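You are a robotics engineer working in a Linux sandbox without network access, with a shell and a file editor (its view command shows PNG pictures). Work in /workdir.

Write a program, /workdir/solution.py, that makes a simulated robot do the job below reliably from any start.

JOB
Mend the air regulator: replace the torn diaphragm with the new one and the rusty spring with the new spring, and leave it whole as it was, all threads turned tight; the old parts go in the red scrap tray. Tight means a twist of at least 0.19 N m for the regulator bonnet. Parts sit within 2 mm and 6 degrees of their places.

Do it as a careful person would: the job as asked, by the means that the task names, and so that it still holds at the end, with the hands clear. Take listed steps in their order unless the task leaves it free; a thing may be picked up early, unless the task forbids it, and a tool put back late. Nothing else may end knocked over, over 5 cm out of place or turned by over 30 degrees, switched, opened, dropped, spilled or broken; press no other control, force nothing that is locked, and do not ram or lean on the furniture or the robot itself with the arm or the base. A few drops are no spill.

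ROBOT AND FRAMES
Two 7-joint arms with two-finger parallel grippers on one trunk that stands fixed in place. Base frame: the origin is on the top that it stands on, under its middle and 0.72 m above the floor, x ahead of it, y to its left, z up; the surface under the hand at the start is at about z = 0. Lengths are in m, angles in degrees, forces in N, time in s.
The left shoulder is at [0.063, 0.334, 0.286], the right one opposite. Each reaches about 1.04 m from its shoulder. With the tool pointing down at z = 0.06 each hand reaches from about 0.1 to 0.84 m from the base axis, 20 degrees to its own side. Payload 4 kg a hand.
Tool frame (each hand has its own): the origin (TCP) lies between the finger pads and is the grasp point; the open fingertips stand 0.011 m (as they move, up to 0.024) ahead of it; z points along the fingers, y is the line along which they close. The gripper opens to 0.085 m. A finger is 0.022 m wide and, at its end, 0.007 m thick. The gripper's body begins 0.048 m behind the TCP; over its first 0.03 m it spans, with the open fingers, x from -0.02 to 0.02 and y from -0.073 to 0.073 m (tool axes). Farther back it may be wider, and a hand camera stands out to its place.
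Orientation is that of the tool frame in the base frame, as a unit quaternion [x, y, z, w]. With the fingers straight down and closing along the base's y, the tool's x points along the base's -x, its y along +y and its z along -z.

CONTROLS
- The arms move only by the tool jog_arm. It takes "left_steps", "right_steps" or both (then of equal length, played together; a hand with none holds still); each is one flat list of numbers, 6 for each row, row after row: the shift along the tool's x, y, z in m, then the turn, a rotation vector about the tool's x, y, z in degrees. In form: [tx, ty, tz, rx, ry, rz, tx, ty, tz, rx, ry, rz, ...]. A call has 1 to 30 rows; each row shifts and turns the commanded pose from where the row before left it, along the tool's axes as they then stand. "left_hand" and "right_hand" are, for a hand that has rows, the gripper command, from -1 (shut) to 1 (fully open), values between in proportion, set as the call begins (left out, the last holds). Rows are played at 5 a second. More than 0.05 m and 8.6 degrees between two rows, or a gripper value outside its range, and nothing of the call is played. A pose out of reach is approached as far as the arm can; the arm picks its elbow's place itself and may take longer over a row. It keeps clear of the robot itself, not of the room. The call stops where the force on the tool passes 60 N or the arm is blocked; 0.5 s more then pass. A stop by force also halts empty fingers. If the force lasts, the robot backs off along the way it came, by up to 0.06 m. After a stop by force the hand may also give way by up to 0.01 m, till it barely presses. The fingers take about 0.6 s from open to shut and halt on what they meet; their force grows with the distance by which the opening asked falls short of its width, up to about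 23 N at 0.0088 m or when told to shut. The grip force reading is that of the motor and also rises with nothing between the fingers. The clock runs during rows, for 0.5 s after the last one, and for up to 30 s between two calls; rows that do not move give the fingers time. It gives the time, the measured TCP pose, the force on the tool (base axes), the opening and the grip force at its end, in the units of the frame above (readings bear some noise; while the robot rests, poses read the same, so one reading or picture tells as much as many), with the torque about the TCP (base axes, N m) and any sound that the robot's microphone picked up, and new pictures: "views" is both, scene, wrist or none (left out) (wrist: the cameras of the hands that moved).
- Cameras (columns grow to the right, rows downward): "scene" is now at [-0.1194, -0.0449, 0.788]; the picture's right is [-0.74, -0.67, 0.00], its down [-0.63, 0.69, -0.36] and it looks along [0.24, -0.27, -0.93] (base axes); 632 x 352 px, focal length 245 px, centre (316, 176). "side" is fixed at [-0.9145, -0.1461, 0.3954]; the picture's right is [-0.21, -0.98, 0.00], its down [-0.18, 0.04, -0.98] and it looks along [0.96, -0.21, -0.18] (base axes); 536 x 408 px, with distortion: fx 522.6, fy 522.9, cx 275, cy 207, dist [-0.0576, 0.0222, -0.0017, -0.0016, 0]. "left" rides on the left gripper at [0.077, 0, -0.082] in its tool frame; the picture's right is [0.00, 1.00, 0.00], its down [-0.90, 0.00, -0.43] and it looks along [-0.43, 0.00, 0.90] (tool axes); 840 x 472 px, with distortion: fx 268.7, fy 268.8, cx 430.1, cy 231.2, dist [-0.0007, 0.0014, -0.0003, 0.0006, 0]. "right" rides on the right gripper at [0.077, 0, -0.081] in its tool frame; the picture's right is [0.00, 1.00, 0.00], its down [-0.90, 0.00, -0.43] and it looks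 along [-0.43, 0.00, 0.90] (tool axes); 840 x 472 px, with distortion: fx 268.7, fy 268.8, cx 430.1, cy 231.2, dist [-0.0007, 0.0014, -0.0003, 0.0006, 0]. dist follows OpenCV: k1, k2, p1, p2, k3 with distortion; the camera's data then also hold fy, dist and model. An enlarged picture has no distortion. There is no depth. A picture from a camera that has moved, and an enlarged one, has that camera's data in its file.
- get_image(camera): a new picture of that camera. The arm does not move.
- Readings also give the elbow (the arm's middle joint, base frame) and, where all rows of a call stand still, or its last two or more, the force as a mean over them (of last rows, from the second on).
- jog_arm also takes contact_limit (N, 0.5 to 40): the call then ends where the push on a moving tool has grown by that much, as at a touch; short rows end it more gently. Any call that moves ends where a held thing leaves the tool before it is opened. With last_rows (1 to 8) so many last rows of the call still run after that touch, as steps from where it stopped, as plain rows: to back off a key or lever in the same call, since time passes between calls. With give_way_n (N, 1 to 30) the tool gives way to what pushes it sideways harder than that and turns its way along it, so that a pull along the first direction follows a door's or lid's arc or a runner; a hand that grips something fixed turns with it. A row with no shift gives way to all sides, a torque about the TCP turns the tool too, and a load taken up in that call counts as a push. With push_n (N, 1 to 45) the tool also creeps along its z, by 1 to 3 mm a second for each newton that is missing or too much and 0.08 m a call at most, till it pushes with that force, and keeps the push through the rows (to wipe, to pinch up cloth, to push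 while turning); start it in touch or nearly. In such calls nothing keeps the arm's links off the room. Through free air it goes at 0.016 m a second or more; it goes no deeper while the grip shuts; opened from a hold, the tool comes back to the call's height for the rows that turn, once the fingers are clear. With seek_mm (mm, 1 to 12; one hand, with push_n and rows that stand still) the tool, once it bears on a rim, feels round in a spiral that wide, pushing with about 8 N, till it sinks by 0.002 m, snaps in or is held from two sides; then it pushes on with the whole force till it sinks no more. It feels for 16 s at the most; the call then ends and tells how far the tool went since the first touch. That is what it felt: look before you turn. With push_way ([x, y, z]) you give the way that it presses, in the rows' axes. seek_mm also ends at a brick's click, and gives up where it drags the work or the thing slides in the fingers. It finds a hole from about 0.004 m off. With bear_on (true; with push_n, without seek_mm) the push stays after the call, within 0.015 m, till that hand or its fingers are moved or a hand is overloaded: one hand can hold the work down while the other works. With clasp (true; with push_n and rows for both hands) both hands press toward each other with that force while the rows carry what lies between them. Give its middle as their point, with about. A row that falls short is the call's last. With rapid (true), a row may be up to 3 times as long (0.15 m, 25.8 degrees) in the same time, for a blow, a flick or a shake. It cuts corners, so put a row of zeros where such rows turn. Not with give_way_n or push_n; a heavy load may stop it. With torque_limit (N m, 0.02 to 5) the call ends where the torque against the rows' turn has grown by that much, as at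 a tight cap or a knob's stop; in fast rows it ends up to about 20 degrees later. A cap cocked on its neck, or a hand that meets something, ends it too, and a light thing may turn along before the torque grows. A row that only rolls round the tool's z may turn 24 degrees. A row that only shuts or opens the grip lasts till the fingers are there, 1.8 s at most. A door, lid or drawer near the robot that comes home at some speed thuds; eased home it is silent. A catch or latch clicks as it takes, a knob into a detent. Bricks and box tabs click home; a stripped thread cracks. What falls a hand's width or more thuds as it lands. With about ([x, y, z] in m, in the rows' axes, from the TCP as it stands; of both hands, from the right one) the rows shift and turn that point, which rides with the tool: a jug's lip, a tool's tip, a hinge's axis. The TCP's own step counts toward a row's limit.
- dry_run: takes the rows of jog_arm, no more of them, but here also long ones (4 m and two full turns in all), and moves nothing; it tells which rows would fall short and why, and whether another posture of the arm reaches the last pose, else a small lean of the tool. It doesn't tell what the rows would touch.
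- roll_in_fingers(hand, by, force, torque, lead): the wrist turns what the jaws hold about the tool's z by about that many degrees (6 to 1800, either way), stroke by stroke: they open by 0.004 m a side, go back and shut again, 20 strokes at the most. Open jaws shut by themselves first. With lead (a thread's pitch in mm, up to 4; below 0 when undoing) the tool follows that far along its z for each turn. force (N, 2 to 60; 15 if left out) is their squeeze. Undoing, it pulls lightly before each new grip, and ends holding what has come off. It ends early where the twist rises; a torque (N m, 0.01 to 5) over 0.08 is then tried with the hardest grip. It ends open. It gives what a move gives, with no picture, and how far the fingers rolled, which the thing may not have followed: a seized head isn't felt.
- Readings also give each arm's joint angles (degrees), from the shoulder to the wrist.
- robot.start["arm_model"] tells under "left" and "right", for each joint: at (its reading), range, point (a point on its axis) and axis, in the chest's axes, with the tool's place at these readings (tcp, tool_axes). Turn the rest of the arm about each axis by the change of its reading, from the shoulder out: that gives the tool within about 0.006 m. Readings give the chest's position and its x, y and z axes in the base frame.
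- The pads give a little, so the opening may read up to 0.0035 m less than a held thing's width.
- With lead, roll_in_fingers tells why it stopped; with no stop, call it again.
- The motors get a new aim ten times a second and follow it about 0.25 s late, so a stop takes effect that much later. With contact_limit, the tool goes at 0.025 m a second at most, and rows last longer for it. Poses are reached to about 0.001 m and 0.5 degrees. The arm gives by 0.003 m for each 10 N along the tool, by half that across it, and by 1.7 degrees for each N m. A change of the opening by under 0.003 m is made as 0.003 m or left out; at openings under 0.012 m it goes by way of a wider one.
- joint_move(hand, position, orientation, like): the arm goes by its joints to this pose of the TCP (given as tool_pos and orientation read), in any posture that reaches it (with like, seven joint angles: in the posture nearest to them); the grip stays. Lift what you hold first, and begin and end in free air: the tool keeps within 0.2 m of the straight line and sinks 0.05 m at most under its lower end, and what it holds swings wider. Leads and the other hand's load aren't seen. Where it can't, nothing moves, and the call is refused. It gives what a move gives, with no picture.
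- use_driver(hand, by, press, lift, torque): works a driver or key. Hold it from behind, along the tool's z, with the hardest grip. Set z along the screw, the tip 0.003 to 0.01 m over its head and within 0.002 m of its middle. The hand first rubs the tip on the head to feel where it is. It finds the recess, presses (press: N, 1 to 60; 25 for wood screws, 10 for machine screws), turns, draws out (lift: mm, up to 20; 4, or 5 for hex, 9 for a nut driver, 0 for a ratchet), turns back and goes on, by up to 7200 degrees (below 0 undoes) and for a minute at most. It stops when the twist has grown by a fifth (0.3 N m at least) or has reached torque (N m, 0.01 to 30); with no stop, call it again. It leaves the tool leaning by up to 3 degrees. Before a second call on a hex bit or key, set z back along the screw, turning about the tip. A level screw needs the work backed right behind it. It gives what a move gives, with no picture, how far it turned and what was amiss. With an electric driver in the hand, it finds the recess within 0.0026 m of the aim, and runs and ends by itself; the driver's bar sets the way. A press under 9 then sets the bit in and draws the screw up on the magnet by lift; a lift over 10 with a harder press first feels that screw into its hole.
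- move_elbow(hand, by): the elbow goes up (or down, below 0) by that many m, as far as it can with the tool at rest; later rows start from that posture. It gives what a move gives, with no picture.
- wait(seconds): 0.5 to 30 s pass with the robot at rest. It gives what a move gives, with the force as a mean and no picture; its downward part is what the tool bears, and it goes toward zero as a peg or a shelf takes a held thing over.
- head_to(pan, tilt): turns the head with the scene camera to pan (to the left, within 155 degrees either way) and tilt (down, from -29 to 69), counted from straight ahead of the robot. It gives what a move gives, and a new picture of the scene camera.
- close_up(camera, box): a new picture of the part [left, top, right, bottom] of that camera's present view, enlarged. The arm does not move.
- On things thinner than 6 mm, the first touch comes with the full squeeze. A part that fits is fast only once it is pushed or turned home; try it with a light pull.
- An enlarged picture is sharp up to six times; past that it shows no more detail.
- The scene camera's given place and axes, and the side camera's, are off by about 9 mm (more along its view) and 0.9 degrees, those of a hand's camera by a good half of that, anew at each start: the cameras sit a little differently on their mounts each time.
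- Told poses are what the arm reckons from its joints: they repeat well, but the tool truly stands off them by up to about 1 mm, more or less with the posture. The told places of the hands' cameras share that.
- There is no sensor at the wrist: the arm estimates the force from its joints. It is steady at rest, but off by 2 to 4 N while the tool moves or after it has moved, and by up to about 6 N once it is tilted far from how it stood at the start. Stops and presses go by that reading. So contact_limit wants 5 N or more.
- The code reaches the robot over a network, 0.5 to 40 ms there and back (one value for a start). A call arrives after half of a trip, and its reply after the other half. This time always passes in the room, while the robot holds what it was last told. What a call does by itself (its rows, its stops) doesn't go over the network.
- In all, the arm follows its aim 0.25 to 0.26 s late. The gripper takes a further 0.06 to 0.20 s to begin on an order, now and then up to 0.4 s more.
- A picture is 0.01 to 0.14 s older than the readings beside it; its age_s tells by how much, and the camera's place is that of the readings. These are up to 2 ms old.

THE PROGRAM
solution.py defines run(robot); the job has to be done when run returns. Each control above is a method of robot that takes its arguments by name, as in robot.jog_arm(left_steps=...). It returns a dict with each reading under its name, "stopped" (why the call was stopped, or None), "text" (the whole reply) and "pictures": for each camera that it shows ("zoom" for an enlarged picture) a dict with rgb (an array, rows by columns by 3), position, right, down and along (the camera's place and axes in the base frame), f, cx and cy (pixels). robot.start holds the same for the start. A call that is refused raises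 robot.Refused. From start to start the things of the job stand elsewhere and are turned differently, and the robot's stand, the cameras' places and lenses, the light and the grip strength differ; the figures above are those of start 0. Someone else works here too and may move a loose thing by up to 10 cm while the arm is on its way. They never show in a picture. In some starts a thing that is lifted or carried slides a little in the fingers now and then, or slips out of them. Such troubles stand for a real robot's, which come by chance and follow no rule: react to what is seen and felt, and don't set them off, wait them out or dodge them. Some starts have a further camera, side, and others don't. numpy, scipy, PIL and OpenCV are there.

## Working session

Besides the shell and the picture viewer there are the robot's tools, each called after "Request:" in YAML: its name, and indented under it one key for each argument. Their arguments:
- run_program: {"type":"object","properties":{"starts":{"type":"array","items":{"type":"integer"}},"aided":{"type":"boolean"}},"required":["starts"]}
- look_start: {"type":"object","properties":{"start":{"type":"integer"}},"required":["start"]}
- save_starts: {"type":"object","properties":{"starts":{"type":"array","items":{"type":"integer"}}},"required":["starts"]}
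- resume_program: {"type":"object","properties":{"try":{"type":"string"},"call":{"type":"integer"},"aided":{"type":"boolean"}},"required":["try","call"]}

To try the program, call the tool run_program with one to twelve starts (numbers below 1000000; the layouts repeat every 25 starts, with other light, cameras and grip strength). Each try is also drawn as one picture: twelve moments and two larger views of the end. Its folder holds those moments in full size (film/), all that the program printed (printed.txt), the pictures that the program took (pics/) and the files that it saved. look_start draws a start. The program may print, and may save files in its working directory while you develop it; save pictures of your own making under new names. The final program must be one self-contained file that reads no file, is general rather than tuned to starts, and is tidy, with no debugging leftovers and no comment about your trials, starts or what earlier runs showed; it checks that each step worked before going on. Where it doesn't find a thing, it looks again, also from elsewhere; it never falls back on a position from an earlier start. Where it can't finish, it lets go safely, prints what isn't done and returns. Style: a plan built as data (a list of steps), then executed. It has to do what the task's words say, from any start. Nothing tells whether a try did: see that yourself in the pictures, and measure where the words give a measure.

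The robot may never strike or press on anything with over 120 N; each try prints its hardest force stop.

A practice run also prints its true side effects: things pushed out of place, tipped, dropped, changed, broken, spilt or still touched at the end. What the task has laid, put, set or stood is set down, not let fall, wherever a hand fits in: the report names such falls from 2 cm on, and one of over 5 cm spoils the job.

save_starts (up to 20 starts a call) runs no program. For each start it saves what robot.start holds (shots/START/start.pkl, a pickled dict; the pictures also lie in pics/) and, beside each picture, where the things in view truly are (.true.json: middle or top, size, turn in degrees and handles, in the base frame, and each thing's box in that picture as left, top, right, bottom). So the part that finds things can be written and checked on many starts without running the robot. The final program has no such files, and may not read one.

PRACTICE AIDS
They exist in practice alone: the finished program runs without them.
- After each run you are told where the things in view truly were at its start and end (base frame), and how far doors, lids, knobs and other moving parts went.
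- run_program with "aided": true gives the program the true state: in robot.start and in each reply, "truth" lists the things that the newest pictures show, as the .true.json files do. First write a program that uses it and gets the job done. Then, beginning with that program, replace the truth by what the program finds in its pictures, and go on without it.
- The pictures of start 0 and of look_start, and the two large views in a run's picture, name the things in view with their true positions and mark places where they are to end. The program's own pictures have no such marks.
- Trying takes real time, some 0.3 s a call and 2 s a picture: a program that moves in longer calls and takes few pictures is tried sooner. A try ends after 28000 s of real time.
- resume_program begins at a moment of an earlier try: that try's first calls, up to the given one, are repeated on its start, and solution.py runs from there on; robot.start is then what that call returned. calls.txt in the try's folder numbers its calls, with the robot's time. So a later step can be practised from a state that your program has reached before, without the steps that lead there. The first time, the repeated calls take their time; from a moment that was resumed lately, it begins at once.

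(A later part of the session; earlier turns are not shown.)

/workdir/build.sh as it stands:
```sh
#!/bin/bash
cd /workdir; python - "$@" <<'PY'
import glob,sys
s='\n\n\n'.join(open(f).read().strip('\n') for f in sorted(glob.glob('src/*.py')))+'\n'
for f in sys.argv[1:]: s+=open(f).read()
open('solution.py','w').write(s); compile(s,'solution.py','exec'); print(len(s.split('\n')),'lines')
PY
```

```bash
cd /workdir && sed -n 185,260p src/10_kin.py; cat src/30_sight.py src/40_survey.py
```

```text
                         Rotation.from_matrix(chest.rot @ np.array(model["tool_axes"]).T).as_matrix())
        self.shoulder = at_height(self.points[0], self.points[1, 2])
        self.sense = np.sign(self.axes[0, 2])
        shoulder, elbow, wrist = self.points[[1, 3, 5]]
        self.bones = norm(elbow - shoulder), norm(wrist - elbow), norm(self.tool.pos - wrist)
        foot = at_height(self.shoulder, 0.025)
        hinges = [balls_along(self.points[i] - self.axes[i] * half, self.points[i] + self.axes[i] * half, 2, radius)
                  for i, half, radius in ((1, 0.016, 0.052), (3, 0.022, 0.052), (5, 0.018, 0.042))]
        links = {0: [balls_along(foot, foot + UP * 0.21, 7, 0.049), balls_along(foot - vec(0.028, 0), foot + vec(-0.028, 0, 0.035), 2, 0.047)],
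                 1: [hinges[0]],
                 2: [balls_along(shoulder, elbow, 10, 0.052)[1:-1], hinges[1]],
                 4: [balls_along(elbow, wrist, 8, 0.048)[1:-1], hinges[2]],
                 6: [balls_along(wrist, self.tool.pos, 9, 0.04)[1:5]]}
        self.body = np.vstack([balls for link in links.values() for balls in link])
        self.link = np.concatenate([np.full(len(balls), i) for i, link in links.items() for balls in link])

    def _links(self, q):
        rot, shift = [np.broadcast_to(np.eye(3), q.shape[:-1] + (3, 3))], [np.zeros(q.shape[:-1] + (3,))]
        turns = turn(np.radians(q - self.rest)[..., None] * self.axes)
        for i, point in enumerate(self.points):
            shift.append(shift[-1] + apply(rot[-1], point - turns[..., i, :, :] @ point))
            rot.append(rot[-1] @ turns[..., i, :, :])
        return np.stack(shift, -2), np.stack(rot, -3)

    def pose(self, q):
        shifts, rots = self._links(q)
        return Pose(shifts[..., 7, :], rots[..., 7, :, :]).then(self.tool)

    def step(self, q, goal, free=np.ones(7)):
        """The postures after the least change of the free joints towards tool poses, and the errors before."""
        shifts, rots = self._links(q)
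        here = Pose(shifts[:, 7], rots[:, 7]).then(self.tool)
        axes = apply(rots[:, :7], self.axes)
        levers = here.pos[:, None] - apply(rots[:, :7], self.points) - shifts[:, :7]
        jac = np.concatenate([np.cross(axes, levers), axes], -1) * free[:, None]
        error = np.hstack([goal.pos - here.pos, Rotation.from_matrix(goal.rot @ here.rot.swapaxes(1, 2)).as_rotvec()])
        pull = np.linalg.solve(jac.swapaxes(1, 2) @ jac + 1e-5 * np.eye(6), error[..., None])
        return q + np.clip(np.degrees(jac @ pull)[..., 0], -30, 30), norm(error)

    def posture(self, goal):
        """Elbow-up joint angles for tool poses, and which of the poses are truly reached."""
        upper, fore, hand = self.bones
        to_wrist = goal.pos - goal.rot[:, :, 2] * hand - self.shoulder
        bearing = np.degrees(np.arctan2(to_wrist[:, 1], to_wrist[:, 0]))
        span = np.clip(norm(to_wrist), 0.2, upper + fore - 0.002)
        elbow = np.degrees(np.arccos((span ** 2 - upper ** 2 - fore ** 2) / (2 * upper * fore)))
        shoulder = np.degrees(np.arctan2(norm(to_wrist[:, :2]), to_wrist[:, 2])
                              - np.arccos((span ** 2 + upper ** 2 - fore ** 2) / (2 * span * upper)))
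        bend = (about_z(bearing) @ about_y(shoulder + elbow)).swapaxes(1, 2) @ goal.rot @ about_z(180)
        roll = np.degrees(np.arctan2(bend[:, 1, 2], bend[:, 0, 2]))
        pitch = np.degrees(np.arccos(np.clip(bend[:, 2, 2], -1, 1)))
        twist = np.degrees(np.arctan2(bend[:, 2, 1], -bend[:, 2, 0]))
        flip = abs(roll) > 90
        q = np.column_stack([self.sense * bearing, shoulder, 0 * bearing, elbow, -self.sense * (roll + 180 * flip),
                             np.where(flip, -pitch, pitch), -self.sense * (twist + 180 * flip)])
        for _ in range(4):
            q, error = self.step(q, goal, np.array([1.0, 1, 0, 1, 1, 1, 1]))
        return wrap(q), error < 1e-3

    def spare_angle(self, q):
        """Degrees left before a joint nears its limit or the elbow straightens."""
        spare = np.minimum(q - self.limits[:, 0], self.limits[:, 1] - q) - [10, 5, 10, 2, 10, 5, 12]
        return np.minimum(spare.min(-1), q[..., 3] - 14)

    def balls(self, q, in_tool):
        """The arm's balls from its foot outward, followed by those given in the tool frame."""
        shifts, rots = self._links(q)
        link = np.r_[self.link, np.full(len(in_tool), 7)]
        at_rest = np.vstack([self.body[:, :3], self.tool.outer(in_tool[:, :3])])
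        centres = apply(rots[..., link, :, :], at_rest) + shifts[..., link, :]
        radii = np.broadcast_to(np.r_[self.body[:, 3], in_tool[:, 3]][:, None], centres.shape[:-1] + (1,))
        return np.concatenate([centres, radii], -1)


# --------------------------------------------------------------------------- pictures

def sample(image, pixels):
    """The image's values at pixel places of any leading shape."""
    flat = pixels.reshape(-1, 2).astype(np.float32)
    rows = np.resize(flat, (len(flat) // 1024 + 1, 1024, 2))
    values = cv2.remap(image, rows, None, cv2.INTER_LINEAR, borderMode=cv2.BORDER_CONSTANT)
    return values.reshape(-1, *image.shape[2:])[:len(flat)].reshape(pixels.shape[:-1] + image.shape[2:])


class View:
    """What a camera at a pose takes in."""

    def __init__(self, data, camera):
        self.camera, self.focal = camera, data["f"]
        self.centre, self.size = np.array([data["cx"], data["cy"]]), np.array(data["rgb"].shape[1::-1])

    def project(self, points):
        p = (points - self.camera.pos) @ self.camera.rot
        return p[..., :2] / np.maximum(p[..., 2:], 1e-3) * self.focal + self.centre

    def lift(self, pixels, height=0.0):
        """Where the rays of pixels meet a level."""
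        rays = vec(*np.moveaxis((pixels - self.centre) / self.focal, -1, 0), 1) @ self.camera.rot.T
        return self.camera.pos + rays * (height - self.camera.pos[2]) / np.minimum(rays[..., 2:], -0.05)

    def shows(self, points, border=4):
        pixels = self.project(points)
        return ((pixels > border) & (pixels < self.size - border)).all(-1)

    def scale(self, points):
        """Pixels per metre at the points."""
        return self.focal / np.maximum(self.camera.inner(points)[..., 2], 1e-3)

    def box_around(self, points):
        pixels = self.project(points)
        low, high = pixels.min(0), pixels.max(0)
        size = self.size * np.clip(((high - low) / self.size).max(), 1 / 6, 1)
        corner = np.clip((low + high - size) / 2, 0, self.size - size)
        return [int(v) for v in (*corner, *(corner + size))]

    def area_of(self, corners):
        mask = np.zeros(self.size[::-1], np.uint8)
        pixels = np.clip(self.project(corners), -1e4, 1e4).astype(np.int32)
        return cv2.fillConvexPoly(mask, cv2.convexHull(pixels), 1) > 0

    def covered_by(self, balls, slack):
        mask = np.zeros(self.size[::-1], np.uint8)
        for ball in balls[self.camera.inner(balls[:, :3])[:, 2] > balls[:, 3] + 0.03]:
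            cv2.circle(mask, self.project(ball[:3]).astype(int).tolist(), int((ball[3] + slack) * self.scale(ball[:3])), 1, -1)
        return mask > 0


def told_pose(data):
    return Pose(np.array(data["position"]), np.column_stack([data["right"], data["down"], data["along"]]))


class Picture(View):
    """A picture taken by a camera at a pose."""

    def __init__(self, data, camera):
        super().__init__(data, camera)
        self.rgb = data["rgb"].astype(np.float32)
        self.blurred = {}

    @cached_property
    def levels(self):
        return np.log(cv2.GaussianBlur(self.rgb, (0, 0), 1.0) + 8)

    @cached_property
    def blueness(self):
        """How much bluer than the bench each pixel is."""
        blue = self.levels[..., 2] - self.levels[..., 0]
        return blue - np.percentile(blue[norm(self.ground) < 0.6], 80)

    @cached_property
    def redness(self):
        return 2 * self.levels[..., 0] - 2 * self.levels[..., 1] + np.minimum(self.levels[..., 2] - self.levels[..., 1], 0)

    @cached_property
    def brightness(self):
        return cv2.GaussianBlur(self.rgb.mean(2), (0, 0), 10) + 12

    def across(self, points, tangents):
        """Pixel places of line elements and the directions across them."""
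        pixels = self.project(points)
        return pixels, unit(self.project(points + 1e-4 * tangents) - pixels)[..., ::-1] * [1, -1]

    def contrast(self, pixels, across, blur):
        """From 0 to 1, how strongly the colour steps across the pixels."""
        if blur not in self.blurred:
            self.blurred[blur] = cv2.GaussianBlur(self.rgb, (0, 0), blur)
        step = sample(self.blurred[blur], pixels + across * blur) - sample(self.blurred[blur], pixels - across * blur)
        step = norm(step) / (sample(self.brightness, pixels) + 1)
        return step / (step + 0.2) * ((pixels > 2 * blur) & (pixels < self.size - 2 * blur)).all(-1)

    @cached_property
    def ground(self):
        """Where each pixel's ray meets the bench's level."""
        return self.lift(np.indices(self.size).T)

    @cached_property
    def foreign(self):
        """From 0 to 1, how surely each pixel is less blue than the bench."""
        return np.clip((-self.blueness - 0.17) / 0.15, 0, 1)

    def odd_in(self, area):
        """The pixels of an area that have another hue than most of it, or are much darker."""
        if not area.any():
            return area
        step = self.levels - np.median(self.levels[area], axis=0)
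        return area & ((norm(step - step.mean(2, keepdims=True)) > 0.15) | (step.mean(2) < -0.9))


def evolve(score, guesses, stages, keep=30, count=400):
    """The best guess and its score, after breeding the guesses through stages from coarse to fine."""
    random = np.random.default_rng(0)
    for stage in stages:
        marks = score(guesses, stage)
        order = np.argsort(-marks)[:keep]
        best = guesses[order]
        a, b, c = best[random.integers(keep, size=(3, count))]
        guesses = np.vstack([best, a + (b - c) * random.uniform(0.2, 1.0, (count, 1))])
    return best[0], marks[order[0]]


def placed(picture, edges, pose, changes):
    """The edges in the picture, for each of the changes of their pose."""
    pos, rot = pose.changed(changes)
    return picture.across(pos[:, None] + edges[0] @ rot.swapaxes(1, 2), edges[1] @ rot.swapaxes(1, 2))


def search_edges(picture, edges, pose, spread, count):
    """Distinct changes of the pose, within about the spread, that lay the edges roughly on the picture's."""
    scale = picture.scale(pose.pos)
    few = [e[::len(e) // 70 + 1] for e in edges]
    random = np.random.default_rng(0)
    guesses = random.normal(size=(count, 6)) * spread * 1.2
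    for blur, keep in ((0.0005, 300), (0.0003, 100)):
        pixels, across = placed(picture, few, pose, guesses)
        marks = picture.contrast(pixels, across, max(blur * scale, 0.8)).mean(1) - 0.002 * ((guesses / spread) ** 2).sum(1)
        best = np.argsort(-marks)[:keep]
        changes, pixels = guesses[best], pixels[best]
        guesses = np.vstack([changes, *(changes + random.normal(size=(20, keep, 6)) * spread * 0.15)])
    alike = norm(pixels[:, None] - pixels).mean(2) < 0.0004 * scale
    return changes[~np.tril(alike, -1).any(1)][:14]


def polish_edges(picture, edges, pose, spread, change):
    """The change that lays the edges exactly on the picture's, and how well the picture bears them out."""
    scale = picture.scale(pose.pos)
    nudges = np.vstack([np.zeros(6), np.eye(6) * 1e-5])
    for reach in (0.0009, 0.0007, 0.0005, 0.0004, 0.0003, 0.00025):
        pixels, across = placed(picture, edges, pose, change + nudges)
        offsets = np.linspace(-1, 1, 21) * max(reach * scale, 1.5)
        contrast = picture.contrast(pixels[0, :, None] + across[0, :, None] * offsets[:, None], across[0, :, None], 1.0)
        best = (contrast * (1 - 0.2 * (offsets / offsets[-1]) ** 2)).argmax(1)
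        error, strength = offsets[best], contrast.max(1)
        weight = strength * (abs(best - 10) < 10) / (1 + (2.5 * error / offsets[-1]) ** 2) * 30 / len(error) / (1e-4 * scale) ** 2
        jac = ((pixels[1:] - pixels[0]) * across[0]).sum(-1) / 1e-5
        change = change + np.linalg.solve(jac * weight @ jac.T + np.diag(spread ** -2), jac * weight @ error - change / spread ** 2)
    beside = picture.contrast(pixels[0, :, None] + across[0, :, None] * offsets[[0, -1], None] * 3, across[0, :, None], 1.0)
    return change, (contrast[:, 7:14].max(1) - beside.min(1)).mean() - 0.002 * ((change / spread) ** 2).sum()


def fit_edges(picture, edges, pose, spread, count=12000):
    """The change of the pose that lays the edges best on the picture's, and how well the picture bears them out."""
    return max((polish_edges(picture, edges, pose, spread, change) for change in search_edges(picture, edges, pose, spread, count)),
               key=lambda fit: fit[1])


def finger_edges(opening):
    """The edges of both pads as the hand's camera sees them, in the tool frame."""
    lines = np.array([[(11, 1.55, -36.5), (11, 1.55, -7)], [(11, 6.6, -36.5), (11, 6.6, -7)],
                      [(11, 2.2, -37.45), (11, 6, -37.45)], [(10, 0.8, -2), (10, 5.6, -2)],
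                      [(-11, 0, -36.5), (-11, 0, -7)], [(-11, 0.3, -37.45), (-11, 1.8, -37.45)],
                      [(-4, 0, 0), (4, 0, 0)]]) / 1000 + vec(0, opening / 2, tip_reach(opening))
    starts, ends = np.vstack([lines, lines * [1, -1, 1]]).swapaxes(0, 1)
    return np.linspace(starts, ends, 12, axis=1).reshape(-1, 3), np.repeat(unit(ends - starts), 12, axis=0)


def spread_of(shift, tilt=(0, 0), spin=0):
    return np.r_[shift, np.radians([*tilt, spin])] + 1e-7


class Guess(NamedTuple):
    """Where a part may be. The spread holds along level axes through its middle; the doubt is taken off the support."""
    pose: Pose
    spread: np.ndarray
    doubt: float = 0.0


def measure(picture, shape, guess, hidden):
    """The pose of a shape near a guess, and how well the picture bears it out."""
    level = Pose(guess.pose.outer(UP * shape.middle), about_z(heading(guess.pose)))
    within = level.inverse().then(guess.pose)
    spread = guess.spread + np.r_[0, 0, 0, abs(within.rot[:, 2]) * shape.spin_spread]

    def in_view(spun, change):
        pose = level.changed(change).then(spun)
        points, tangents = shape.edges(pose.inner(picture.camera.pos))
        seen = picture.shows(pose.outer(points)) & ~hidden(pose.outer(points))
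        return spun.outer(points[seen]), apply(spun.rot, tangents[seen])

    fits = [(np.zeros(6), 0.0)]
    for spun in map(within.spun, shape.spins):
        edges = in_view(spun, np.zeros(6))
        if len(edges[0]) >= 20:
            rough, _ = fit_edges(picture, edges, level, spread, 12000 // len(shape.spins) + 3000)
            edges = in_view(spun, rough)
            if len(edges[0]) >= 20:
                fits.append(polish_edges(picture, edges, level, spread, rough))
    change, support = max(fits, key=lambda fit: fit[1])
    found = level.changed(change).then(within)
    return Pose(found.pos, nearest_turn(guess.pose.rot, found.rot[:, 2])), support - guess.doubt
# --------------------------------------------------------------------------- finding things on the bench

def bare_bench(picture, unseen):
    """The pixels that surely show the bench's top."""
    smooth = cv2.morphologyEx(picture.levels[..., 0], cv2.MORPH_GRADIENT, np.ones((3, 3), np.uint8)) < 0.2
    mask = (picture.foreign < 0.2) & smooth & ~unseen & (norm(picture.ground) < 1.0)
    mask = cv2.morphologyEx(mask.astype(np.uint8), cv2.MORPH_OPEN, np.ones((5, 5), np.uint8))
    count, labels = cv2.connectedComponents(mask)
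    clear_blue = np.bincount(labels[(picture.foreign == 0) & (norm(picture.ground) < 0.65)], minlength=count)
    return (clear_blue > 200)[labels] & (mask > 0)


def fit_outline(picture, likeness, outline, bands, least):
    """The pose on the bench at which an outline encloses what is like the thing (1) and not what is unlike it (-1).

    None unless the inner bands, taken together, are at least that much like it.
    """
    pixels = np.argwhere(likeness > 0.9)[:, ::-1]
    if len(pixels) < 100:
        return None
    likeness = likeness.astype(np.float32)
    inner = np.vstack([outline(-band) for band in bands])
    outer = np.vstack([outline(band) for band in bands[:2]])
    rim = outline(0)
    tangents = unit(np.roll(rim, -4, 0) - rim)

    def marks(guesses, thinning):
        pos, rot = at_height(guesses, 0)[:, None], about_z(guesses[:, 2]).swapaxes(1, 2)
        within, around = (sample(likeness, picture.project(pos + p[::thinning] @ rot)) for p in (inner, outer))
        edge = picture.contrast(*picture.across(pos + rim[::thinning] @ rot, tangents[::thinning] @ rot), 2.0)
        return (within + 2 * np.minimum(within, 0)).mean(1), np.maximum(-around, -0.3).mean(1), edge.mean(1)

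    def score(guesses, thinning):
        return np.array([1, 1, 3]) @ marks(guesses, thinning)

    random = np.random.default_rng(0)
    spots = picture.lift(random.choice(pixels, 12000), random.choice(rim[:, 2:], 12000))
    guesses = np.column_stack([spots[:, :2], random.uniform(-180, 180, 12000)])
    jitter = random.normal(size=(300, 3)) * [0.015, 0.015, 12]
    ranked = guesses[np.argsort(-score(guesses, 5))[:400]]
    alike = cdist(ranked * [1, 1, 0.001], ranked * [1, 1, 0.001]) < 0.03
    fits = [evolve(score, guess + jitter, [1] * 10, 15, 120) for guess in ranked[~np.tril(alike, -1).any(1)][:10]]
    best, _ = max(fits, key=lambda fit: fit[1])
    within, around, edge = marks(best[None], 1)
    return Pose(at_height(best, 0), about_z(best[2])) if within > least and around > 0.1 else None


def find_tray(picture, unseen):
    return fit_outline(picture, np.clip((picture.redness - 0.6) / 0.3, -1, 1) * ~unseen, TRAY.outline, (0.004, 0.014, 0.035), 0.15)


def find_board(picture, unseen):
    return fit_outline(picture, (2 * picture.foreign - 1) * ~unseen, REGULATOR.outline, (0.004, 0.012, 0.025), 0.3)


def find_leaflet(picture, unseen):
    return fit_outline(picture, (2 * picture.foreign - 1) * ~unseen, LEAFLET.outline, (0.01, 0.025, 0.06, 0.11), 0.1)


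def blobs(picture, mask):
    """The middles of the patches of a mask that have about the size of a part."""
    mask = cv2.morphologyEx(mask.astype(np.uint8), cv2.MORPH_OPEN, np.ones((3, 3), np.uint8))
    _, _, stats, middles = cv2.connectedComponentsWithStats(mask)
    scale = picture.scale(picture.lift(middles))
    return middles[(stats[:, cv2.CC_STAT_AREA] > (0.011 * scale) ** 2) & (stats[:, 2:4].max(1) < 0.13 * scale)]
```

```bash
cd /workdir && ./build.sh && python -m pyflakes solution.py 2>/dev/null; grep -nE "open\(|pickle|truth|import os|print\(" solution.py | cut -c1-150; awk 'length>150' solution.py | wc -l; cp solution.py /tmp/final_a.py
```

```text
1683 lines
1668:            print(f"Done: {words}.")
1671:            print(f"Trouble while trying to {words}: {trouble}.")
1681:            print("Not done: " + "; ".join(words for words, *_ in PLAN[index:]) + ".")
1
```

Request:
run_program:
  starts: [2000,2001,2002,2003,2004,2005,2006,2007,2008,2009,2010,2011]

```text
start 2000: the program ran to its end; ended at 611 s after 355 calls; force stops 0; side effects: none; picture: runs/042_start2000/film.png
truly, at the start (base frame, m): new diaphragm middle [0.167, -0.399, 0.009], turned -72.0 degrees; new spring middle [0.194, -0.158, 0.017], turned 166.0 degrees; regulator bonnet middle [0.095, -0.209, 0.094], turned -45.0 degrees; scrap top [0.287, -0.499, 0.004], turned -28.0 degrees; regulator leaflet middle [0.347, -0.06, 0.133], turned -30.0 degrees; red scrap tray middle [0.287, -0.499, 0.015], turned -28.0 degrees
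truly, at the end (base frame, m): new diaphragm middle [0.096, -0.209, 0.072], turned -20.0 degrees; new spring middle [0.096, -0.208, 0.084], turned -103.0 degrees; regulator bonnet middle [0.095, -0.209, 0.094], turned 133.0 degrees; torn diaphragm middle [0.279, -0.519, 0.013], turned -65.0 degrees; rusty spring middle [0.307, -0.465, 0.021], turned 25.0 degrees; scrap top [0.287, -0.499, 0.004], turned -28.0 degrees; regulator leaflet middle [0.347, -0.06, 0.133], turned -30.0 degrees
Done: calibrate the hand cameras.
Done: map the bench.
Done: locate the regulator.
Done: locate the scrap tray.
Done: locate the new diaphragm.
Done: locate the new spring.
Done: choose where the idle arm waits.
Done: unscrew the bonnet.
Done: lay the bonnet aside.
Done: lay the spring button aside.
Done: scrap the rusty spring.
Done: scrap the torn diaphragm.
Done: fit the new diaphragm.
Done: fit the new spring.
Done: put the spring button back.
Done: put the bonnet back.
Done: screw the bonnet tight.
Done: take the hands away.

start 2001: the program ran to its end; ended at 603 s after 351 calls; force stops 0; side effects: none; picture: runs/042_start2001/film.png
truly, at the start (base frame, m): new diaphragm middle [0.172, 0.01, 0.009], turned 39.0 degrees; new spring middle [0.239, -0.121, 0.017], turned 103.0 degrees; regulator bonnet middle [0.08, -0.085, 0.094], turned 90.0 degrees; scrap top [0.08, 0.174, 0.004], turned 116.0 degrees
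truly, at the end (base frame, m): new diaphragm middle [0.08, -0.085, 0.072], turned 50.0 degrees; new spring middle [0.08, -0.085, 0.084], turned 93.0 degrees; regulator bonnet middle [0.08, -0.085, 0.094], turned -22.0 degrees; torn diaphragm middle [0.116, 0.194, 0.013], turned 10.0 degrees; rusty spring middle [0.068, 0.15, 0.021], turned 150.0 degrees; scrap top [0.08, 0.174, 0.004], turned 116.0 degrees
Done: calibrate the hand cameras.
Done: map the bench.
Done: locate the regulator.
Done: locate the scrap tray.
Done: locate the new diaphragm.
Done: locate the new spring.
Done: choose where the idle arm waits.
Done: unscrew the bonnet.
Done: lay the bonnet aside.
Done: lay the spring button aside.
Done: scrap the rusty spring.
Done: scrap the torn diaphragm.
Done: fit the new diaphragm.
Done: fit the new spring.
Done: put the spring button back.
Done: put the bonnet back.
Done: screw the bonnet tight.
Done: take the hands away.

start 2002: the program ran to its end; ended at 662 s after 362 calls; force stops 0; side effects: none; picture: runs/042_start2002/film.png
truly, at the start (base frame, m): new diaphragm middle [0.223, -0.311, 0.009], turned 133.0 degrees; new spring middle [0.129, -0.13, 0.017], turned 3.0 degrees; regulator bonnet middle [0.095, -0.209, 0.094], turned -45.0 degrees; scrap top [0.343, -0.444, 0.004], turned -54.0 degrees; regulator leaflet middle [0.425, -0.129, 0.133], turned -26.0 degrees; red scrap tray middle [0.343, -0.444, 0.015], turned -54.0 degrees
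truly, at the end (base frame, m): new diaphragm middle [0.095, -0.208, 0.072], turned 102.0 degrees; new spring middle [0.095, -0.208, 0.084], turned -71.0 degrees; regulator bonnet middle [0.095, -0.209, 0.094], turned 168.0 degrees; torn diaphragm middle [0.338, -0.472, 0.013], turned -58.0 degrees; rusty spring middle [0.346, -0.416, 0.021], turned -45.0 degrees; scrap top [0.343, -0.444, 0.004], turned -54.0 degrees; regulator leaflet middle [0.425, -0.129, 0.133], turned -26.0 degrees
Done: calibrate the hand cameras.
Done: map the bench.
Done: locate the regulator.
Done: locate the scrap tray.
Done: locate the new diaphragm.
Done: locate the new spring.
Done: choose where the idle arm waits.
Done: unscrew the bonnet.
Done: lay the bonnet aside.
Done: lay the spring button aside.
Done: scrap the rusty spring.
Done: scrap the torn diaphragm.
Done: fit the new diaphragm.
Done: fit the new spring.
Done: put the spring button back.
Done: put the bonnet back.
Done: screw the bonnet tight.
Done: take the hands away.

start 2003: the program ran to its end; ended at 1367 s after 556 calls; force stops 0; side effects: rg bonnet on the floor; picture: runs/042_start2003/film.png
truly, at the start (base frame, m): new diaphragm middle [0.094, 0.07, 0.009], turned 48.0 degrees; new spring middle [0.207, 0.083, 0.017], turned -87.0 degrees; regulator bonnet middle [0.12, 0.185, 0.094], turned -90.0 degrees; scrap top [0.177, -0.088, 0.004], turned -93.0 degrees; regulator leaflet middle [0.482, 0.165, 0.133], turned -85.0 degrees; red scrap tray middle [0.177, -0.088, 0.015], turned -93.0 degrees
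truly, at the end (base frame, m): new diaphragm middle [0.12, 0.185, 0.072], turned 19.0 degrees; spring button middle [0.12, 0.185, 0.103], turned 55.0 degrees; regulator bonnet middle [-1.136, 0.157, -0.698], turned 87.0 degrees; torn diaphragm middle [0.157, -0.086, 0.013], turned -60.0 degrees; rusty spring middle [0.218, -0.089, 0.021], turned -81.0 degrees; scrap top [0.177, -0.088, 0.004], turned -93.0 degrees; regulator leaflet middle [0.482, 0.165, 0.133], turned -85.0 degrees
Done: calibrate the hand cameras.
Done: map the bench.
Done: locate the regulator.
Done: locate the scrap tray.
Done: locate the new diaphragm.
Done: locate the new spring.
Done: choose where the idle arm waits.
Trouble while trying to unscrew the bonnet: the regulator bonnet slipped in the fingers.
Trouble while trying to unscrew the bonnet: the regulator bonnet is not where it was.
Done: unscrew the bonnet.
Done: lay the bonnet aside.
Trouble while trying to lay the spring button aside: the fingers missed the spring button.
Trouble while trying to lay the spring button aside: the fingers missed the spring button.
Trouble while trying to lay the spring button aside: the spring button is not where it was.
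Done: lay the spring button aside.
Done: scrap the rusty spring.
Done: scrap the torn diaphragm.
Done: fit the new diaphragm.
Trouble while trying to fit the new spring: the new spring is not where it was.
Done: fit the new spring.
Done: put the spring button back.
Trouble while trying to put the bonnet back: the regulator bonnet is not to be seen.
Trouble while trying to put the bonnet back: the regulator bonnet is not to be seen.
Trouble while trying to put the bonnet back: the regulator bonnet is not to be seen.
Trouble while trying to put the bonnet back: no hand can get at the regulator bonnet.
Trouble while trying to put the bonnet back: the regulator bonnet is not to be seen.
Trouble while trying to put the bonnet back: the regulator bonnet is not to be seen.
Done: let go safely.
Done: take the hands away.
Not done: put the bonnet back; screw the bonnet tight; take the hands away.

start 2004: the program ran to its end; ended at 599 s after 342 calls; force stops 0; side effects: none; picture: runs/042_start2004/film.png
truly, at the start (base frame, m): new diaphragm middle [0.186, 0.06, 0.009], turned -6.0 degrees; new spring middle [0.253, 0.007, 0.017], turned -16.0 degrees; regulator bonnet middle [0.08, -0.085, 0.094], turned 90.0 degrees; scrap top [0.034, 0.148, 0.004], turned 74.0 degrees
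truly, at the end (base frame, m): new diaphragm middle [0.08, -0.085, 0.072], turned -6.0 degrees; new spring middle [0.08, -0.085, 0.084], turned -16.0 degrees; regulator bonnet middle [0.08, -0.085, 0.094], turned 18.0 degrees; torn diaphragm middle [-0.004, 0.161, 0.013], turned -40.0 degrees; rusty spring middle [0.049, 0.125, 0.021], turned 50.0 degrees; scrap top [0.034, 0.148, 0.004], turned 74.0 degrees
Done: calibrate the hand cameras.
Done: map the bench.
Done: locate the regulator.
Done: locate the scrap tray.
Done: locate the new diaphragm.
Done: locate the new spring.
Done: choose where the idle arm waits.
Done: unscrew the bonnet.
Done: lay the bonnet aside.
Done: lay the spring button aside.
Done: scrap the rusty spring.
Done: scrap the torn diaphragm.
Done: fit the new diaphragm.
Done: fit the new spring.
Done: put the spring button back.
Done: put the bonnet back.
Done: screw the bonnet tight.
Done: take the hands away.

start 2005: the program ran to its end; ended at 601 s after 353 calls; force stops 0; side effects: none; picture: runs/042_start2005/film.png
truly, at the start (base frame, m): new diaphragm middle [0.162, -0.384, 0.009], turned 127.0 degrees; new spring middle [0.203, -0.304, 0.017], turned 139.0 degrees; regulator bonnet middle [0.095, -0.209, 0.094], turned -45.0 degrees; scrap top [0.333, -0.42, 0.004], turned -50.0 degrees; regulator leaflet middle [0.381, -0.103, 0.133], turned -53.0 degrees; red scrap tray middle [0.333, -0.42, 0.015], turned -50.0 degrees
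truly, at the end (base frame, m): new diaphragm middle [0.095, -0.209, 0.072], turned 107.0 degrees; new spring middle [0.095, -0.209, 0.084], turned 130.0 degrees; spring button middle [0.095, -0.209, 0.103], turned -45.0 degrees; regulator bonnet middle [0.095, -0.209, 0.094], turned 155.0 degrees; torn diaphragm middle [0.316, -0.463, 0.013], turned 5.0 degrees; rusty spring middle [0.349, -0.409, 0.021], turned 24.0 degrees; scrap top [0.333, -0.42, 0.004], turned -50.0 degrees; regulator leaflet middle [0.381, -0.103, 0.133], turned -53.0 degrees; red scrap tray middle [0.333, -0.42, 0.015], turned -50.0 degrees
Done: calibrate the hand cameras.
Done: map the bench.
Done: locate the regulator.
Done: locate the scrap tray.
Done: locate the new diaphragm.
Done: locate the new spring.
Done: choose where the idle arm waits.
Done: unscrew the bonnet.
Done: lay the bonnet aside.
Done: lay the spring button aside.
Done: scrap the rusty spring.
Done: scrap the torn diaphragm.
Done: fit the new diaphragm.
Done: fit the new spring.
Done: put the spring button back.
Trouble while trying to put the bonnet back: the regulator bonnet is not where it was.
Done: put the bonnet back.
Done: screw the bonnet tight.
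Done: take the hands away.

start 2006: the program ran to its end; ended at 675 s after 380 calls; force stops 0; side effects: none; picture: runs/042_start2006/film.png
truly, at the start (base frame, m): new diaphragm middle [0.164, -0.334, 0.009], turned 120.0 degrees; new spring middle [0.133, -0.155, 0.017], turned 180.0 degrees; regulator bonnet middle [0.095, -0.209, 0.094], turned -45.0 degrees; scrap top [0.302, -0.457, 0.004], turned -67.0 degrees; regulator leaflet middle [0.341, -0.124, 0.133], turned -52.0 degrees; red scrap tray middle [0.302, -0.457, 0.015], turned -67.0 degrees
truly, at the end (base frame, m): new diaphragm middle [0.096, -0.209, 0.072], turned 110.0 degrees; new spring middle [0.096, -0.209, 0.084], turned 151.0 degrees; regulator bonnet middle [0.095, -0.209, 0.094], turned 147.0 degrees; torn diaphragm middle [0.293, -0.482, 0.013], turned 5.0 degrees; rusty spring middle [0.314, -0.43, 0.021], turned 4.0 degrees; scrap top [0.302, -0.457, 0.004], turned -67.0 degrees; regulator leaflet middle [0.341, -0.124, 0.133], turned -52.0 degrees
Done: calibrate the hand cameras.
Done: map the bench.
Done: locate the regulator.
Done: locate the scrap tray.
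Done: locate the new diaphragm.
Done: locate the new spring.
Done: choose where the idle arm waits.
Done: unscrew the bonnet.
Done: lay the bonnet aside.
Done: lay the spring button aside.
Trouble while trying to scrap the rusty spring: the rusty spring slipped in the fingers.
Done: scrap the rusty spring.
Done: scrap the torn diaphragm.
Done: fit the new diaphragm.
Trouble while trying to fit the new spring: the new spring slipped in the fingers.
Done: fit the new spring.
Done: put the spring button back.
Done: put the bonnet back.
Done: screw the bonnet tight.
Done: take the hands away.

start 2007: the program ran to its end; ended at 588 s after 345 calls; force stops 0; side effects: none; picture: runs/042_start2007/film.png
truly, at the start (base frame, m): new diaphragm middle [0.197, 0.279, 0.009], turned 17.0 degrees; new spring middle [0.24, 0.125, 0.017], turned -35.0 degrees; regulator bonnet middle [0.13, 0.165, 0.094], turned 90.0 degrees; scrap top [0.209, 0.469, 0.004], turned 75.0 degrees; red scrap tray middle [0.209, 0.469, 0.015], turned 75.0 degrees
truly, at the end (base frame, m): new diaphragm middle [0.13, 0.165, 0.072], turned 5.0 degrees; new spring middle [0.13, 0.165, 0.084], turned -17.0 degrees; spring button middle [0.13, 0.165, 0.103], turned 101.0 degrees; regulator bonnet middle [0.13, 0.165, 0.094], turned -103.0 degrees; torn diaphragm middle [0.196, 0.49, 0.013], turned 0.0 degrees; rusty spring middle [0.204, 0.447, 0.021], turned 160.0 degrees; scrap top [0.209, 0.469, 0.004], turned 75.0 degrees; red scrap tray middle [0.209, 0.469, 0.015], turned 75.0 degrees
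Done: calibrate the hand cameras.
Done: map the bench.
Done: locate the regulator.
Done: locate the scrap tray.
Done: locate the new diaphragm.
Done: locate the new spring.
Done: choose where the idle arm waits.
Done: unscrew the bonnet.
Done: lay the bonnet aside.
Done: lay the spring button aside.
Done: scrap the rusty spring.
Done: scrap the torn diaphragm.
Done: fit the new diaphragm.
Done: fit the new spring.
Done: put the spring button back.
Done: put the bonnet back.
Done: screw the bonnet tight.
Done: take the hands away.

start 2008: the program ran to its end; ended at 617 s after 361 calls; force stops 0; side effects: none; picture: runs/042_start2008/film.png
truly, at the start (base frame, m): new diaphragm middle [0.209, -0.089, 0.009], turned -56.0 degrees; new spring middle [0.166, 0.041, 0.017], turned -59.0 degrees; regulator bonnet middle [0.08, -0.085, 0.094], turned 90.0 degrees; scrap top [0.123, 0.174, 0.004], turned 83.0 degrees
truly, at the end (base frame, m): new diaphragm middle [0.08, -0.085, 0.072], turned 37.0 degrees; new spring middle [0.081, -0.085, 0.084], turned -49.0 degrees; regulator bonnet middle [0.08, -0.085, 0.094], turned 4.0 degrees; torn diaphragm middle [0.163, 0.168, 0.013], turned -160.0 degrees; rusty spring middle [0.102, 0.157, 0.021], turned 40.0 degrees; scrap top [0.123, 0.174, 0.004], turned 83.0 degrees
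Done: calibrate the hand cameras.
Done: map the bench.
Done: locate the regulator.
Done: locate the scrap tray.
Done: locate the new diaphragm.
Done: locate the new spring.
Done: choose where the idle arm waits.
Done: unscrew the bonnet.
Done: lay the bonnet aside.
Done: lay the spring button aside.
Done: scrap the rusty spring.
Done: scrap the torn diaphragm.
Done: fit the new diaphragm.
Done: fit the new spring.
Done: put the spring button back.
Done: put the bonnet back.
Done: screw the bonnet tight.
Done: take the hands away.

start 2009: the program ran to its end; ended at 736 s after 377 calls; force stops 0; side effects: none; picture: runs/042_start2009/film.png
truly, at the start (base frame, m): new diaphragm middle [0.225, -0.124, 0.009], turned 138.0 degrees; new spring middle [0.047, -0.088, 0.017], turned -168.0 degrees; regulator bonnet middle [0.08, -0.185, 0.094], turned 90.0 degrees; scrap top [0.113, 0.14, 0.004], turned 104.0 degrees
truly, at the end (base frame, m): new diaphragm middle [0.08, -0.185, 0.072], turned 140.0 degrees; new spring middle [0.08, -0.185, 0.084], turned -96.0 degrees; spring button middle [0.08, -0.185, 0.103], turned 16.0 degrees; regulator bonnet middle [0.08, -0.185, 0.094], turned 15.0 degrees; torn diaphragm middle [0.154, 0.132, 0.013], turned 170.0 degrees; rusty spring middle [0.104, 0.153, 0.014], turned -120.0 degrees; scrap top [0.113, 0.14, 0.004], turned 104.0 degrees
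Done: calibrate the hand cameras.
Done: map the bench.
Done: locate the regulator.
Done: locate the scrap tray.
Done: locate the new diaphragm.
Done: locate the new spring.
Done: choose where the idle arm waits.
Done: unscrew the bonnet.
Done: lay the bonnet aside.
Trouble while trying to lay the spring button aside: the spring button slipped in the fingers.
Done: lay the spring button aside.
Trouble while trying to scrap the rusty spring: the rusty spring slipped in the fingers.
Done: scrap the rusty spring.
Done: scrap the torn diaphragm.
Done: fit the new diaphragm.
Done: fit the new spring.
Done: put the spring button back.
Done: put the bonnet back.
Done: screw the bonnet tight.
Done: take the hands away.

start 2010: the program ran to its end; ended at 596 s after 342 calls; force stops 0; side effects: none; picture: runs/042_start2010/film.png
truly, at the start (base frame, m): new diaphragm middle [0.055, -0.096, 0.009], turned -113.0 degrees; new spring middle [0.271, -0.337, 0.017], turned 97.0 degrees; regulator bonnet middle [0.095, -0.209, 0.094], turned -45.0 degrees; scrap top [0.299, -0.492, 0.004], turned -18.0 degrees; regulator leaflet middle [0.407, -0.053, 0.133], turned -46.0 degrees; red scrap tray middle [0.299, -0.492, 0.015], turned -18.0 degrees
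truly, at the end (base frame, m): new diaphragm middle [0.096, -0.209, 0.072], turned 6.0 degrees; new spring middle [0.096, -0.208, 0.084], turned 50.0 degrees; regulator bonnet middle [0.095, -0.209, 0.094], turned 143.0 degrees; torn diaphragm middle [0.296, -0.514, 0.013], turned -109.0 degrees; rusty spring middle [0.296, -0.446, 0.021], turned 4.0 degrees; scrap top [0.299, -0.492, 0.004], turned -18.0 degrees; regulator leaflet middle [0.407, -0.053, 0.133], turned -46.0 degrees
Done: calibrate the hand cameras.
Done: map the bench.
Done: locate the regulator.
Done: locate the scrap tray.
Done: locate the new diaphragm.
Done: locate the new spring.
Done: choose where the idle arm waits.
Done: unscrew the bonnet.
Done: lay the bonnet aside.
Done: lay the spring button aside.
Done: scrap the rusty spring.
Trouble while trying to scrap the torn diaphragm: the torn diaphragm slipped in the fingers.
Done: scrap the torn diaphragm.
Done: fit the new diaphragm.
Done: fit the new spring.
Done: put the spring button back.
Done: put the bonnet back.
Done: screw the bonnet tight.
Done: take the hands away.

start 2011: the program ran to its end; ended at 608 s after 373 calls; force stops 0; side effects: none; picture: runs/042_start2011/film.png
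truly, at the start (base frame, m): new diaphragm middle [0.153, -0.029, 0.009], turned 175.0 degrees; new spring middle [0.218, -0.206, 0.017], turned -24.0 degrees; regulator bonnet middle [0.13, -0.185, 0.094], turned 90.0 degrees; scrap top [0.155, 0.146, 0.004], turned 67.0 degrees
truly, at the end (base frame, m): new diaphragm middle [0.13, -0.185, 0.072], turned -176.0 degrees; new spring middle [0.13, -0.185, 0.084], turned -34.0 degrees; regulator bonnet middle [0.13, -0.185, 0.094], turned -14.0 degrees; torn diaphragm middle [0.137, 0.151, 0.013], turned 74.0 degrees; rusty spring middle [0.192, 0.127, 0.021], turned 82.0 degrees; scrap top [0.155, 0.146, 0.004], turned 67.0 degrees; red scrap tray middle [0.155, 0.146, 0.015], turned 67.0 degrees
Done: calibrate the hand cameras.
Done: map the bench.
Done: locate the regulator.
Done: locate the scrap tray.
Done: locate the new diaphragm.
Done: locate the new spring.
Done: choose where the idle arm waits.
Trouble while trying to unscrew the bonnet: the regulator bonnet slipped in the fingers.
Done: unscrew the bonnet.
Done: lay the bonnet aside.
Done: lay the spring button aside.
Done: scrap the rusty spring.
Done: scrap the torn diaphragm.
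Done: fit the new diaphragm.
Done: fit the new spring.
Done: put the spring button back.
Done: put the bonnet back.
Done: screw the bonnet tight.
Done: take the hands away.
```

```bash
cd /workdir && ls runs/042_start2003 && ls runs/042_start2003/pics | wc -l && sed -n 1,5p runs/042_start2003/calls.txt | cut -c1-260 && grep -n "" runs/042_start2003/calls.txt | sed -n 28,125p | cut -c1-170
```

```text
calls.txt
film
film.png
pics
printed.txt
solution.py
490
1 0.9 s jog_arm
2 2.0 s wait
3 2.0 s close_up
4 3.5 s jog_arm
5 4.5 s wait
28:28 70.4 s joint_move
29:29 72.4 s jog_arm
30:30 78.3 s joint_move
31:31 79.4 s wait
32:32 79.4 s close_up
33:33 80.7 s jog_arm
34:34 83.6 s jog_arm
35:35 85.2 s jog_arm
36:36 86.2 s jog_arm
37:37 89.1 s jog_arm
38:38 90.5 s jog_arm
39:39 93.5 s jog_arm
40:40 94.4 s jog_arm
41:41 97.3 s jog_arm
42:42 99.0 s jog_arm
43:43 101.9 s jog_arm
44:44 103.0 s jog_arm
45:45 105.9 s jog_arm
46:46 107.6 s jog_arm
47:47 110.5 s jog_arm
48:48 111.4 s jog_arm
49:49 114.4 s jog_arm
50:50 115.8 s jog_arm
51:51 118.7 s jog_arm
52:52 119.7 s jog_arm
53:53 122.6 s jog_arm
54:54 124.2 s jog_arm
55:55 127.2 s jog_arm
56:56 128.1 s jog_arm
57:57 131.0 s jog_arm
58:58 132.7 s jog_arm
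59:59 135.6 s jog_arm
60:60 136.7 s jog_arm
61:61 139.6 s jog_arm
62:62 141.1 s jog_arm
63:63 144.0 s jog_arm
64:64 145.1 s jog_arm
65:65 148.1 s jog_arm
66:66 149.5 s jog_arm
67:67 152.4 s jog_arm
68:68 153.4 s jog_arm
69:69 156.3 s jog_arm
70:70 157.9 s jog_arm
71:71 160.8 s jog_arm
72:72 161.8 s jog_arm
73:73 164.9 s jog_arm
74:74 166.5 s jog_arm
75:75 169.5 s jog_arm
76:76 170.6 s jog_arm
77:77 173.6 s jog_arm
78:78 175.3 s jog_arm
79:79 178.2 s jog_arm
80:80 179.1 s jog_arm
81:81 182.1 s jog_arm
82:82 183.7 s jog_arm
83:83 186.6 s jog_arm
84:84 187.6 s jog_arm
85:85 190.7 s jog_arm
86:86 191.8 s jog_arm
87:87 194.9 s jog_arm
88:88 195.9 s jog_arm
89:89 197.5 s jog_arm
90:90 199.4 s jog_arm
91:91 202.6 s jog_arm
92:92 203.6 s wait
93:93 204.6 s wait
94:94 205.8 s jog_arm
95:95 206.9 s get_image
96:96 207.0 s close_up
97:97 207.4 s close_up
98:98 210.7 s close_up
99:99 213.8 s close_up
100:100 217.0 s close_up
101:101 220.4 s close_up
102:102 223.8 s close_up
103:103 231.5 s joint_move
104:104 236.8 s joint_move
105:105 236.8 s get_image
106:106 237.0 s close_up
107:107 237.3 s close_up
108:108 240.9 s close_up
109:109 244.4 s close_up
110:110 252.1 s joint_move
111:111 252.1 s get_image
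112:112 252.3 s close_up
113:113 254.4 s jog_arm
114:114 264.8 s joint_move
115:115 265.8 s wait
116:116 265.8 s close_up
117:117 270.9 s joint_move
118:118 279.6 s joint_move
119:119 279.6 s get_image
120:120 279.8 s close_up
121:121 280.2 s close_up
122:122 284.0 s close_up
123:123 288.1 s close_up
124:124 293.0 s get_image
125:125 293.1 s close_up
```

View /workdir/runs/042_start2003/film.png

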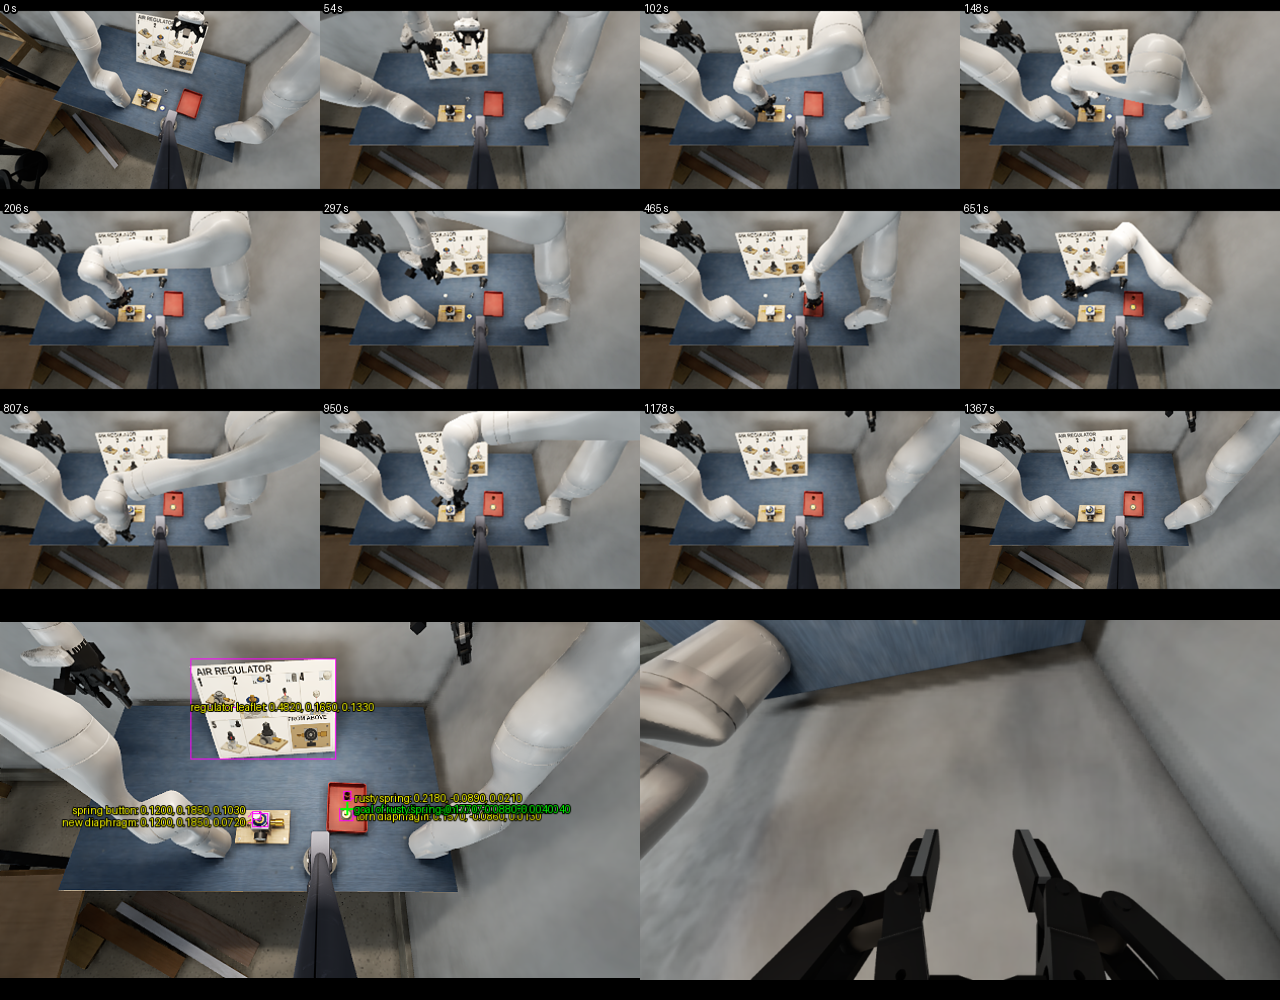

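```bash
cd /workdir && ls runs/042_start2003/pics | grep png | sed -n 8,60p | tr '\n' ' '; ls runs/042_start2003/film; python - <<'EOF'
import cv2,glob,numpy as np,os
fs=sorted(f for f in glob.glob('runs/042_start2003/pics/*.png'))
idx=[f for f in fs if 'zoom' not in f]
print([os.path.basename(f) for f in idx][:30])
EOF
```

```text
009_right.png 010_zoom.png 014_right.png 020_left.png 021_zoom.png 022_zoom.png 027_right.png 028_zoom.png 029_right.png 031_zoom.png 041_zoom.png 120_right.png 121_zoom.png 122_zoom.png 123_zoom.png 124_zoom.png 125_zoom.png 127_zoom.png 128_zoom.png 132_right.png 133_zoom.png 134_zoom.png 135_zoom.png 136_zoom.png 139_right.png 140_zoom.png 145_zoom.png 149_right.png 150_zoom.png 151_zoom.png 152_zoom.png 153_zoom.png 154_right.png 155_zoom.png 156_zoom.png 157_zoom.png 159_zoom.png 161_right.png 162_zoom.png 163_zoom.png 164_zoom.png 165_zoom.png 170_left.png 171_zoom.png 172_zoom.png 173_zoom.png 175_zoom.png 182_zoom.png 189_right.png 190_zoom.png 195_zoom.png 202_right.png 203_zoom.png 00_0s.png
01_54s.png
02_102s.png
03_148s.png
04_206s.png
05_297s.png
06_465s.png
07_651s.png
08_807s.png
09_950s.png
10_1178s.png
11_1367s.png
['000_left.png', '000_right.png', '000_scene.png', '000_side.png', '007_scene.png', '009_right.png', '014_right.png', '020_left.png', '027_right.png', '029_right.png', '120_right.png', '132_right.png', '139_right.png', '149_right.png', '154_right.png', '161_right.png', '170_left.png', '189_right.png', '202_right.png', '211_right.png', '229_right.png', '253_right.png', '300_left.png', '306_right.png', '416_right.png', '417_right.png', '420_right.png', '425_right.png', '434_left.png', '441_right.png']
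```

```bash
cd /workdir && python - <<'EOF'
import cv2,numpy as np
d='runs/042_start2003/pics/'
names=['120_right','121_zoom','132_right','139_right','140_zoom','145_zoom','149_right','154_right','161_right','170_left','175_zoom','182_zoom']
ims=[]
for n in names:
    i=cv2.resize(cv2.imread(d+n+'.png'),(520,292),interpolation=cv2.INTER_AREA); cv2.putText(i,n,(4,18),0,.6,(0,255,255),2); ims.append(i)
cv2.imwrite('/tmp/m.png',np.vstack([np.hstack(ims[k:k+3]) for k in range(0,12,3)]))
EOF
sed -n 125,160p runs/042_start2003/calls.txt | tr '\n' ';'
```

```text
125 293.1 s close_up;126 293.6 s close_up;127 297.3 s close_up;128 301.2 s close_up;129 307.9 s joint_move;130 308.0 s get_image;131 308.1 s close_up;132 308.4 s close_up;133 312.2 s close_up;134 315.9 s close_up;135 323.9 s joint_move;136 327.0 s joint_move;137 331.7 s joint_move;138 331.7 s get_image;139 331.9 s close_up;140 332.2 s close_up;141 335.5 s close_up;142 339.4 s close_up;143 344.5 s jog_arm;144 348.4 s joint_move;145 352.3 s joint_move;146 355.8 s joint_move;147 356.8 s wait;148 356.8 s close_up;149 358.1 s jog_arm;150 360.2 s jog_arm;151 361.3 s jog_arm;152 362.4 s jog_arm;153 364.9 s joint_move;154 368.6 s joint_move;155 368.6 s get_image;156 368.8 s close_up;157 370.4 s jog_arm;158 374.2 s joint_move;159 375.2 s wait;160 375.3 s close_up;
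```

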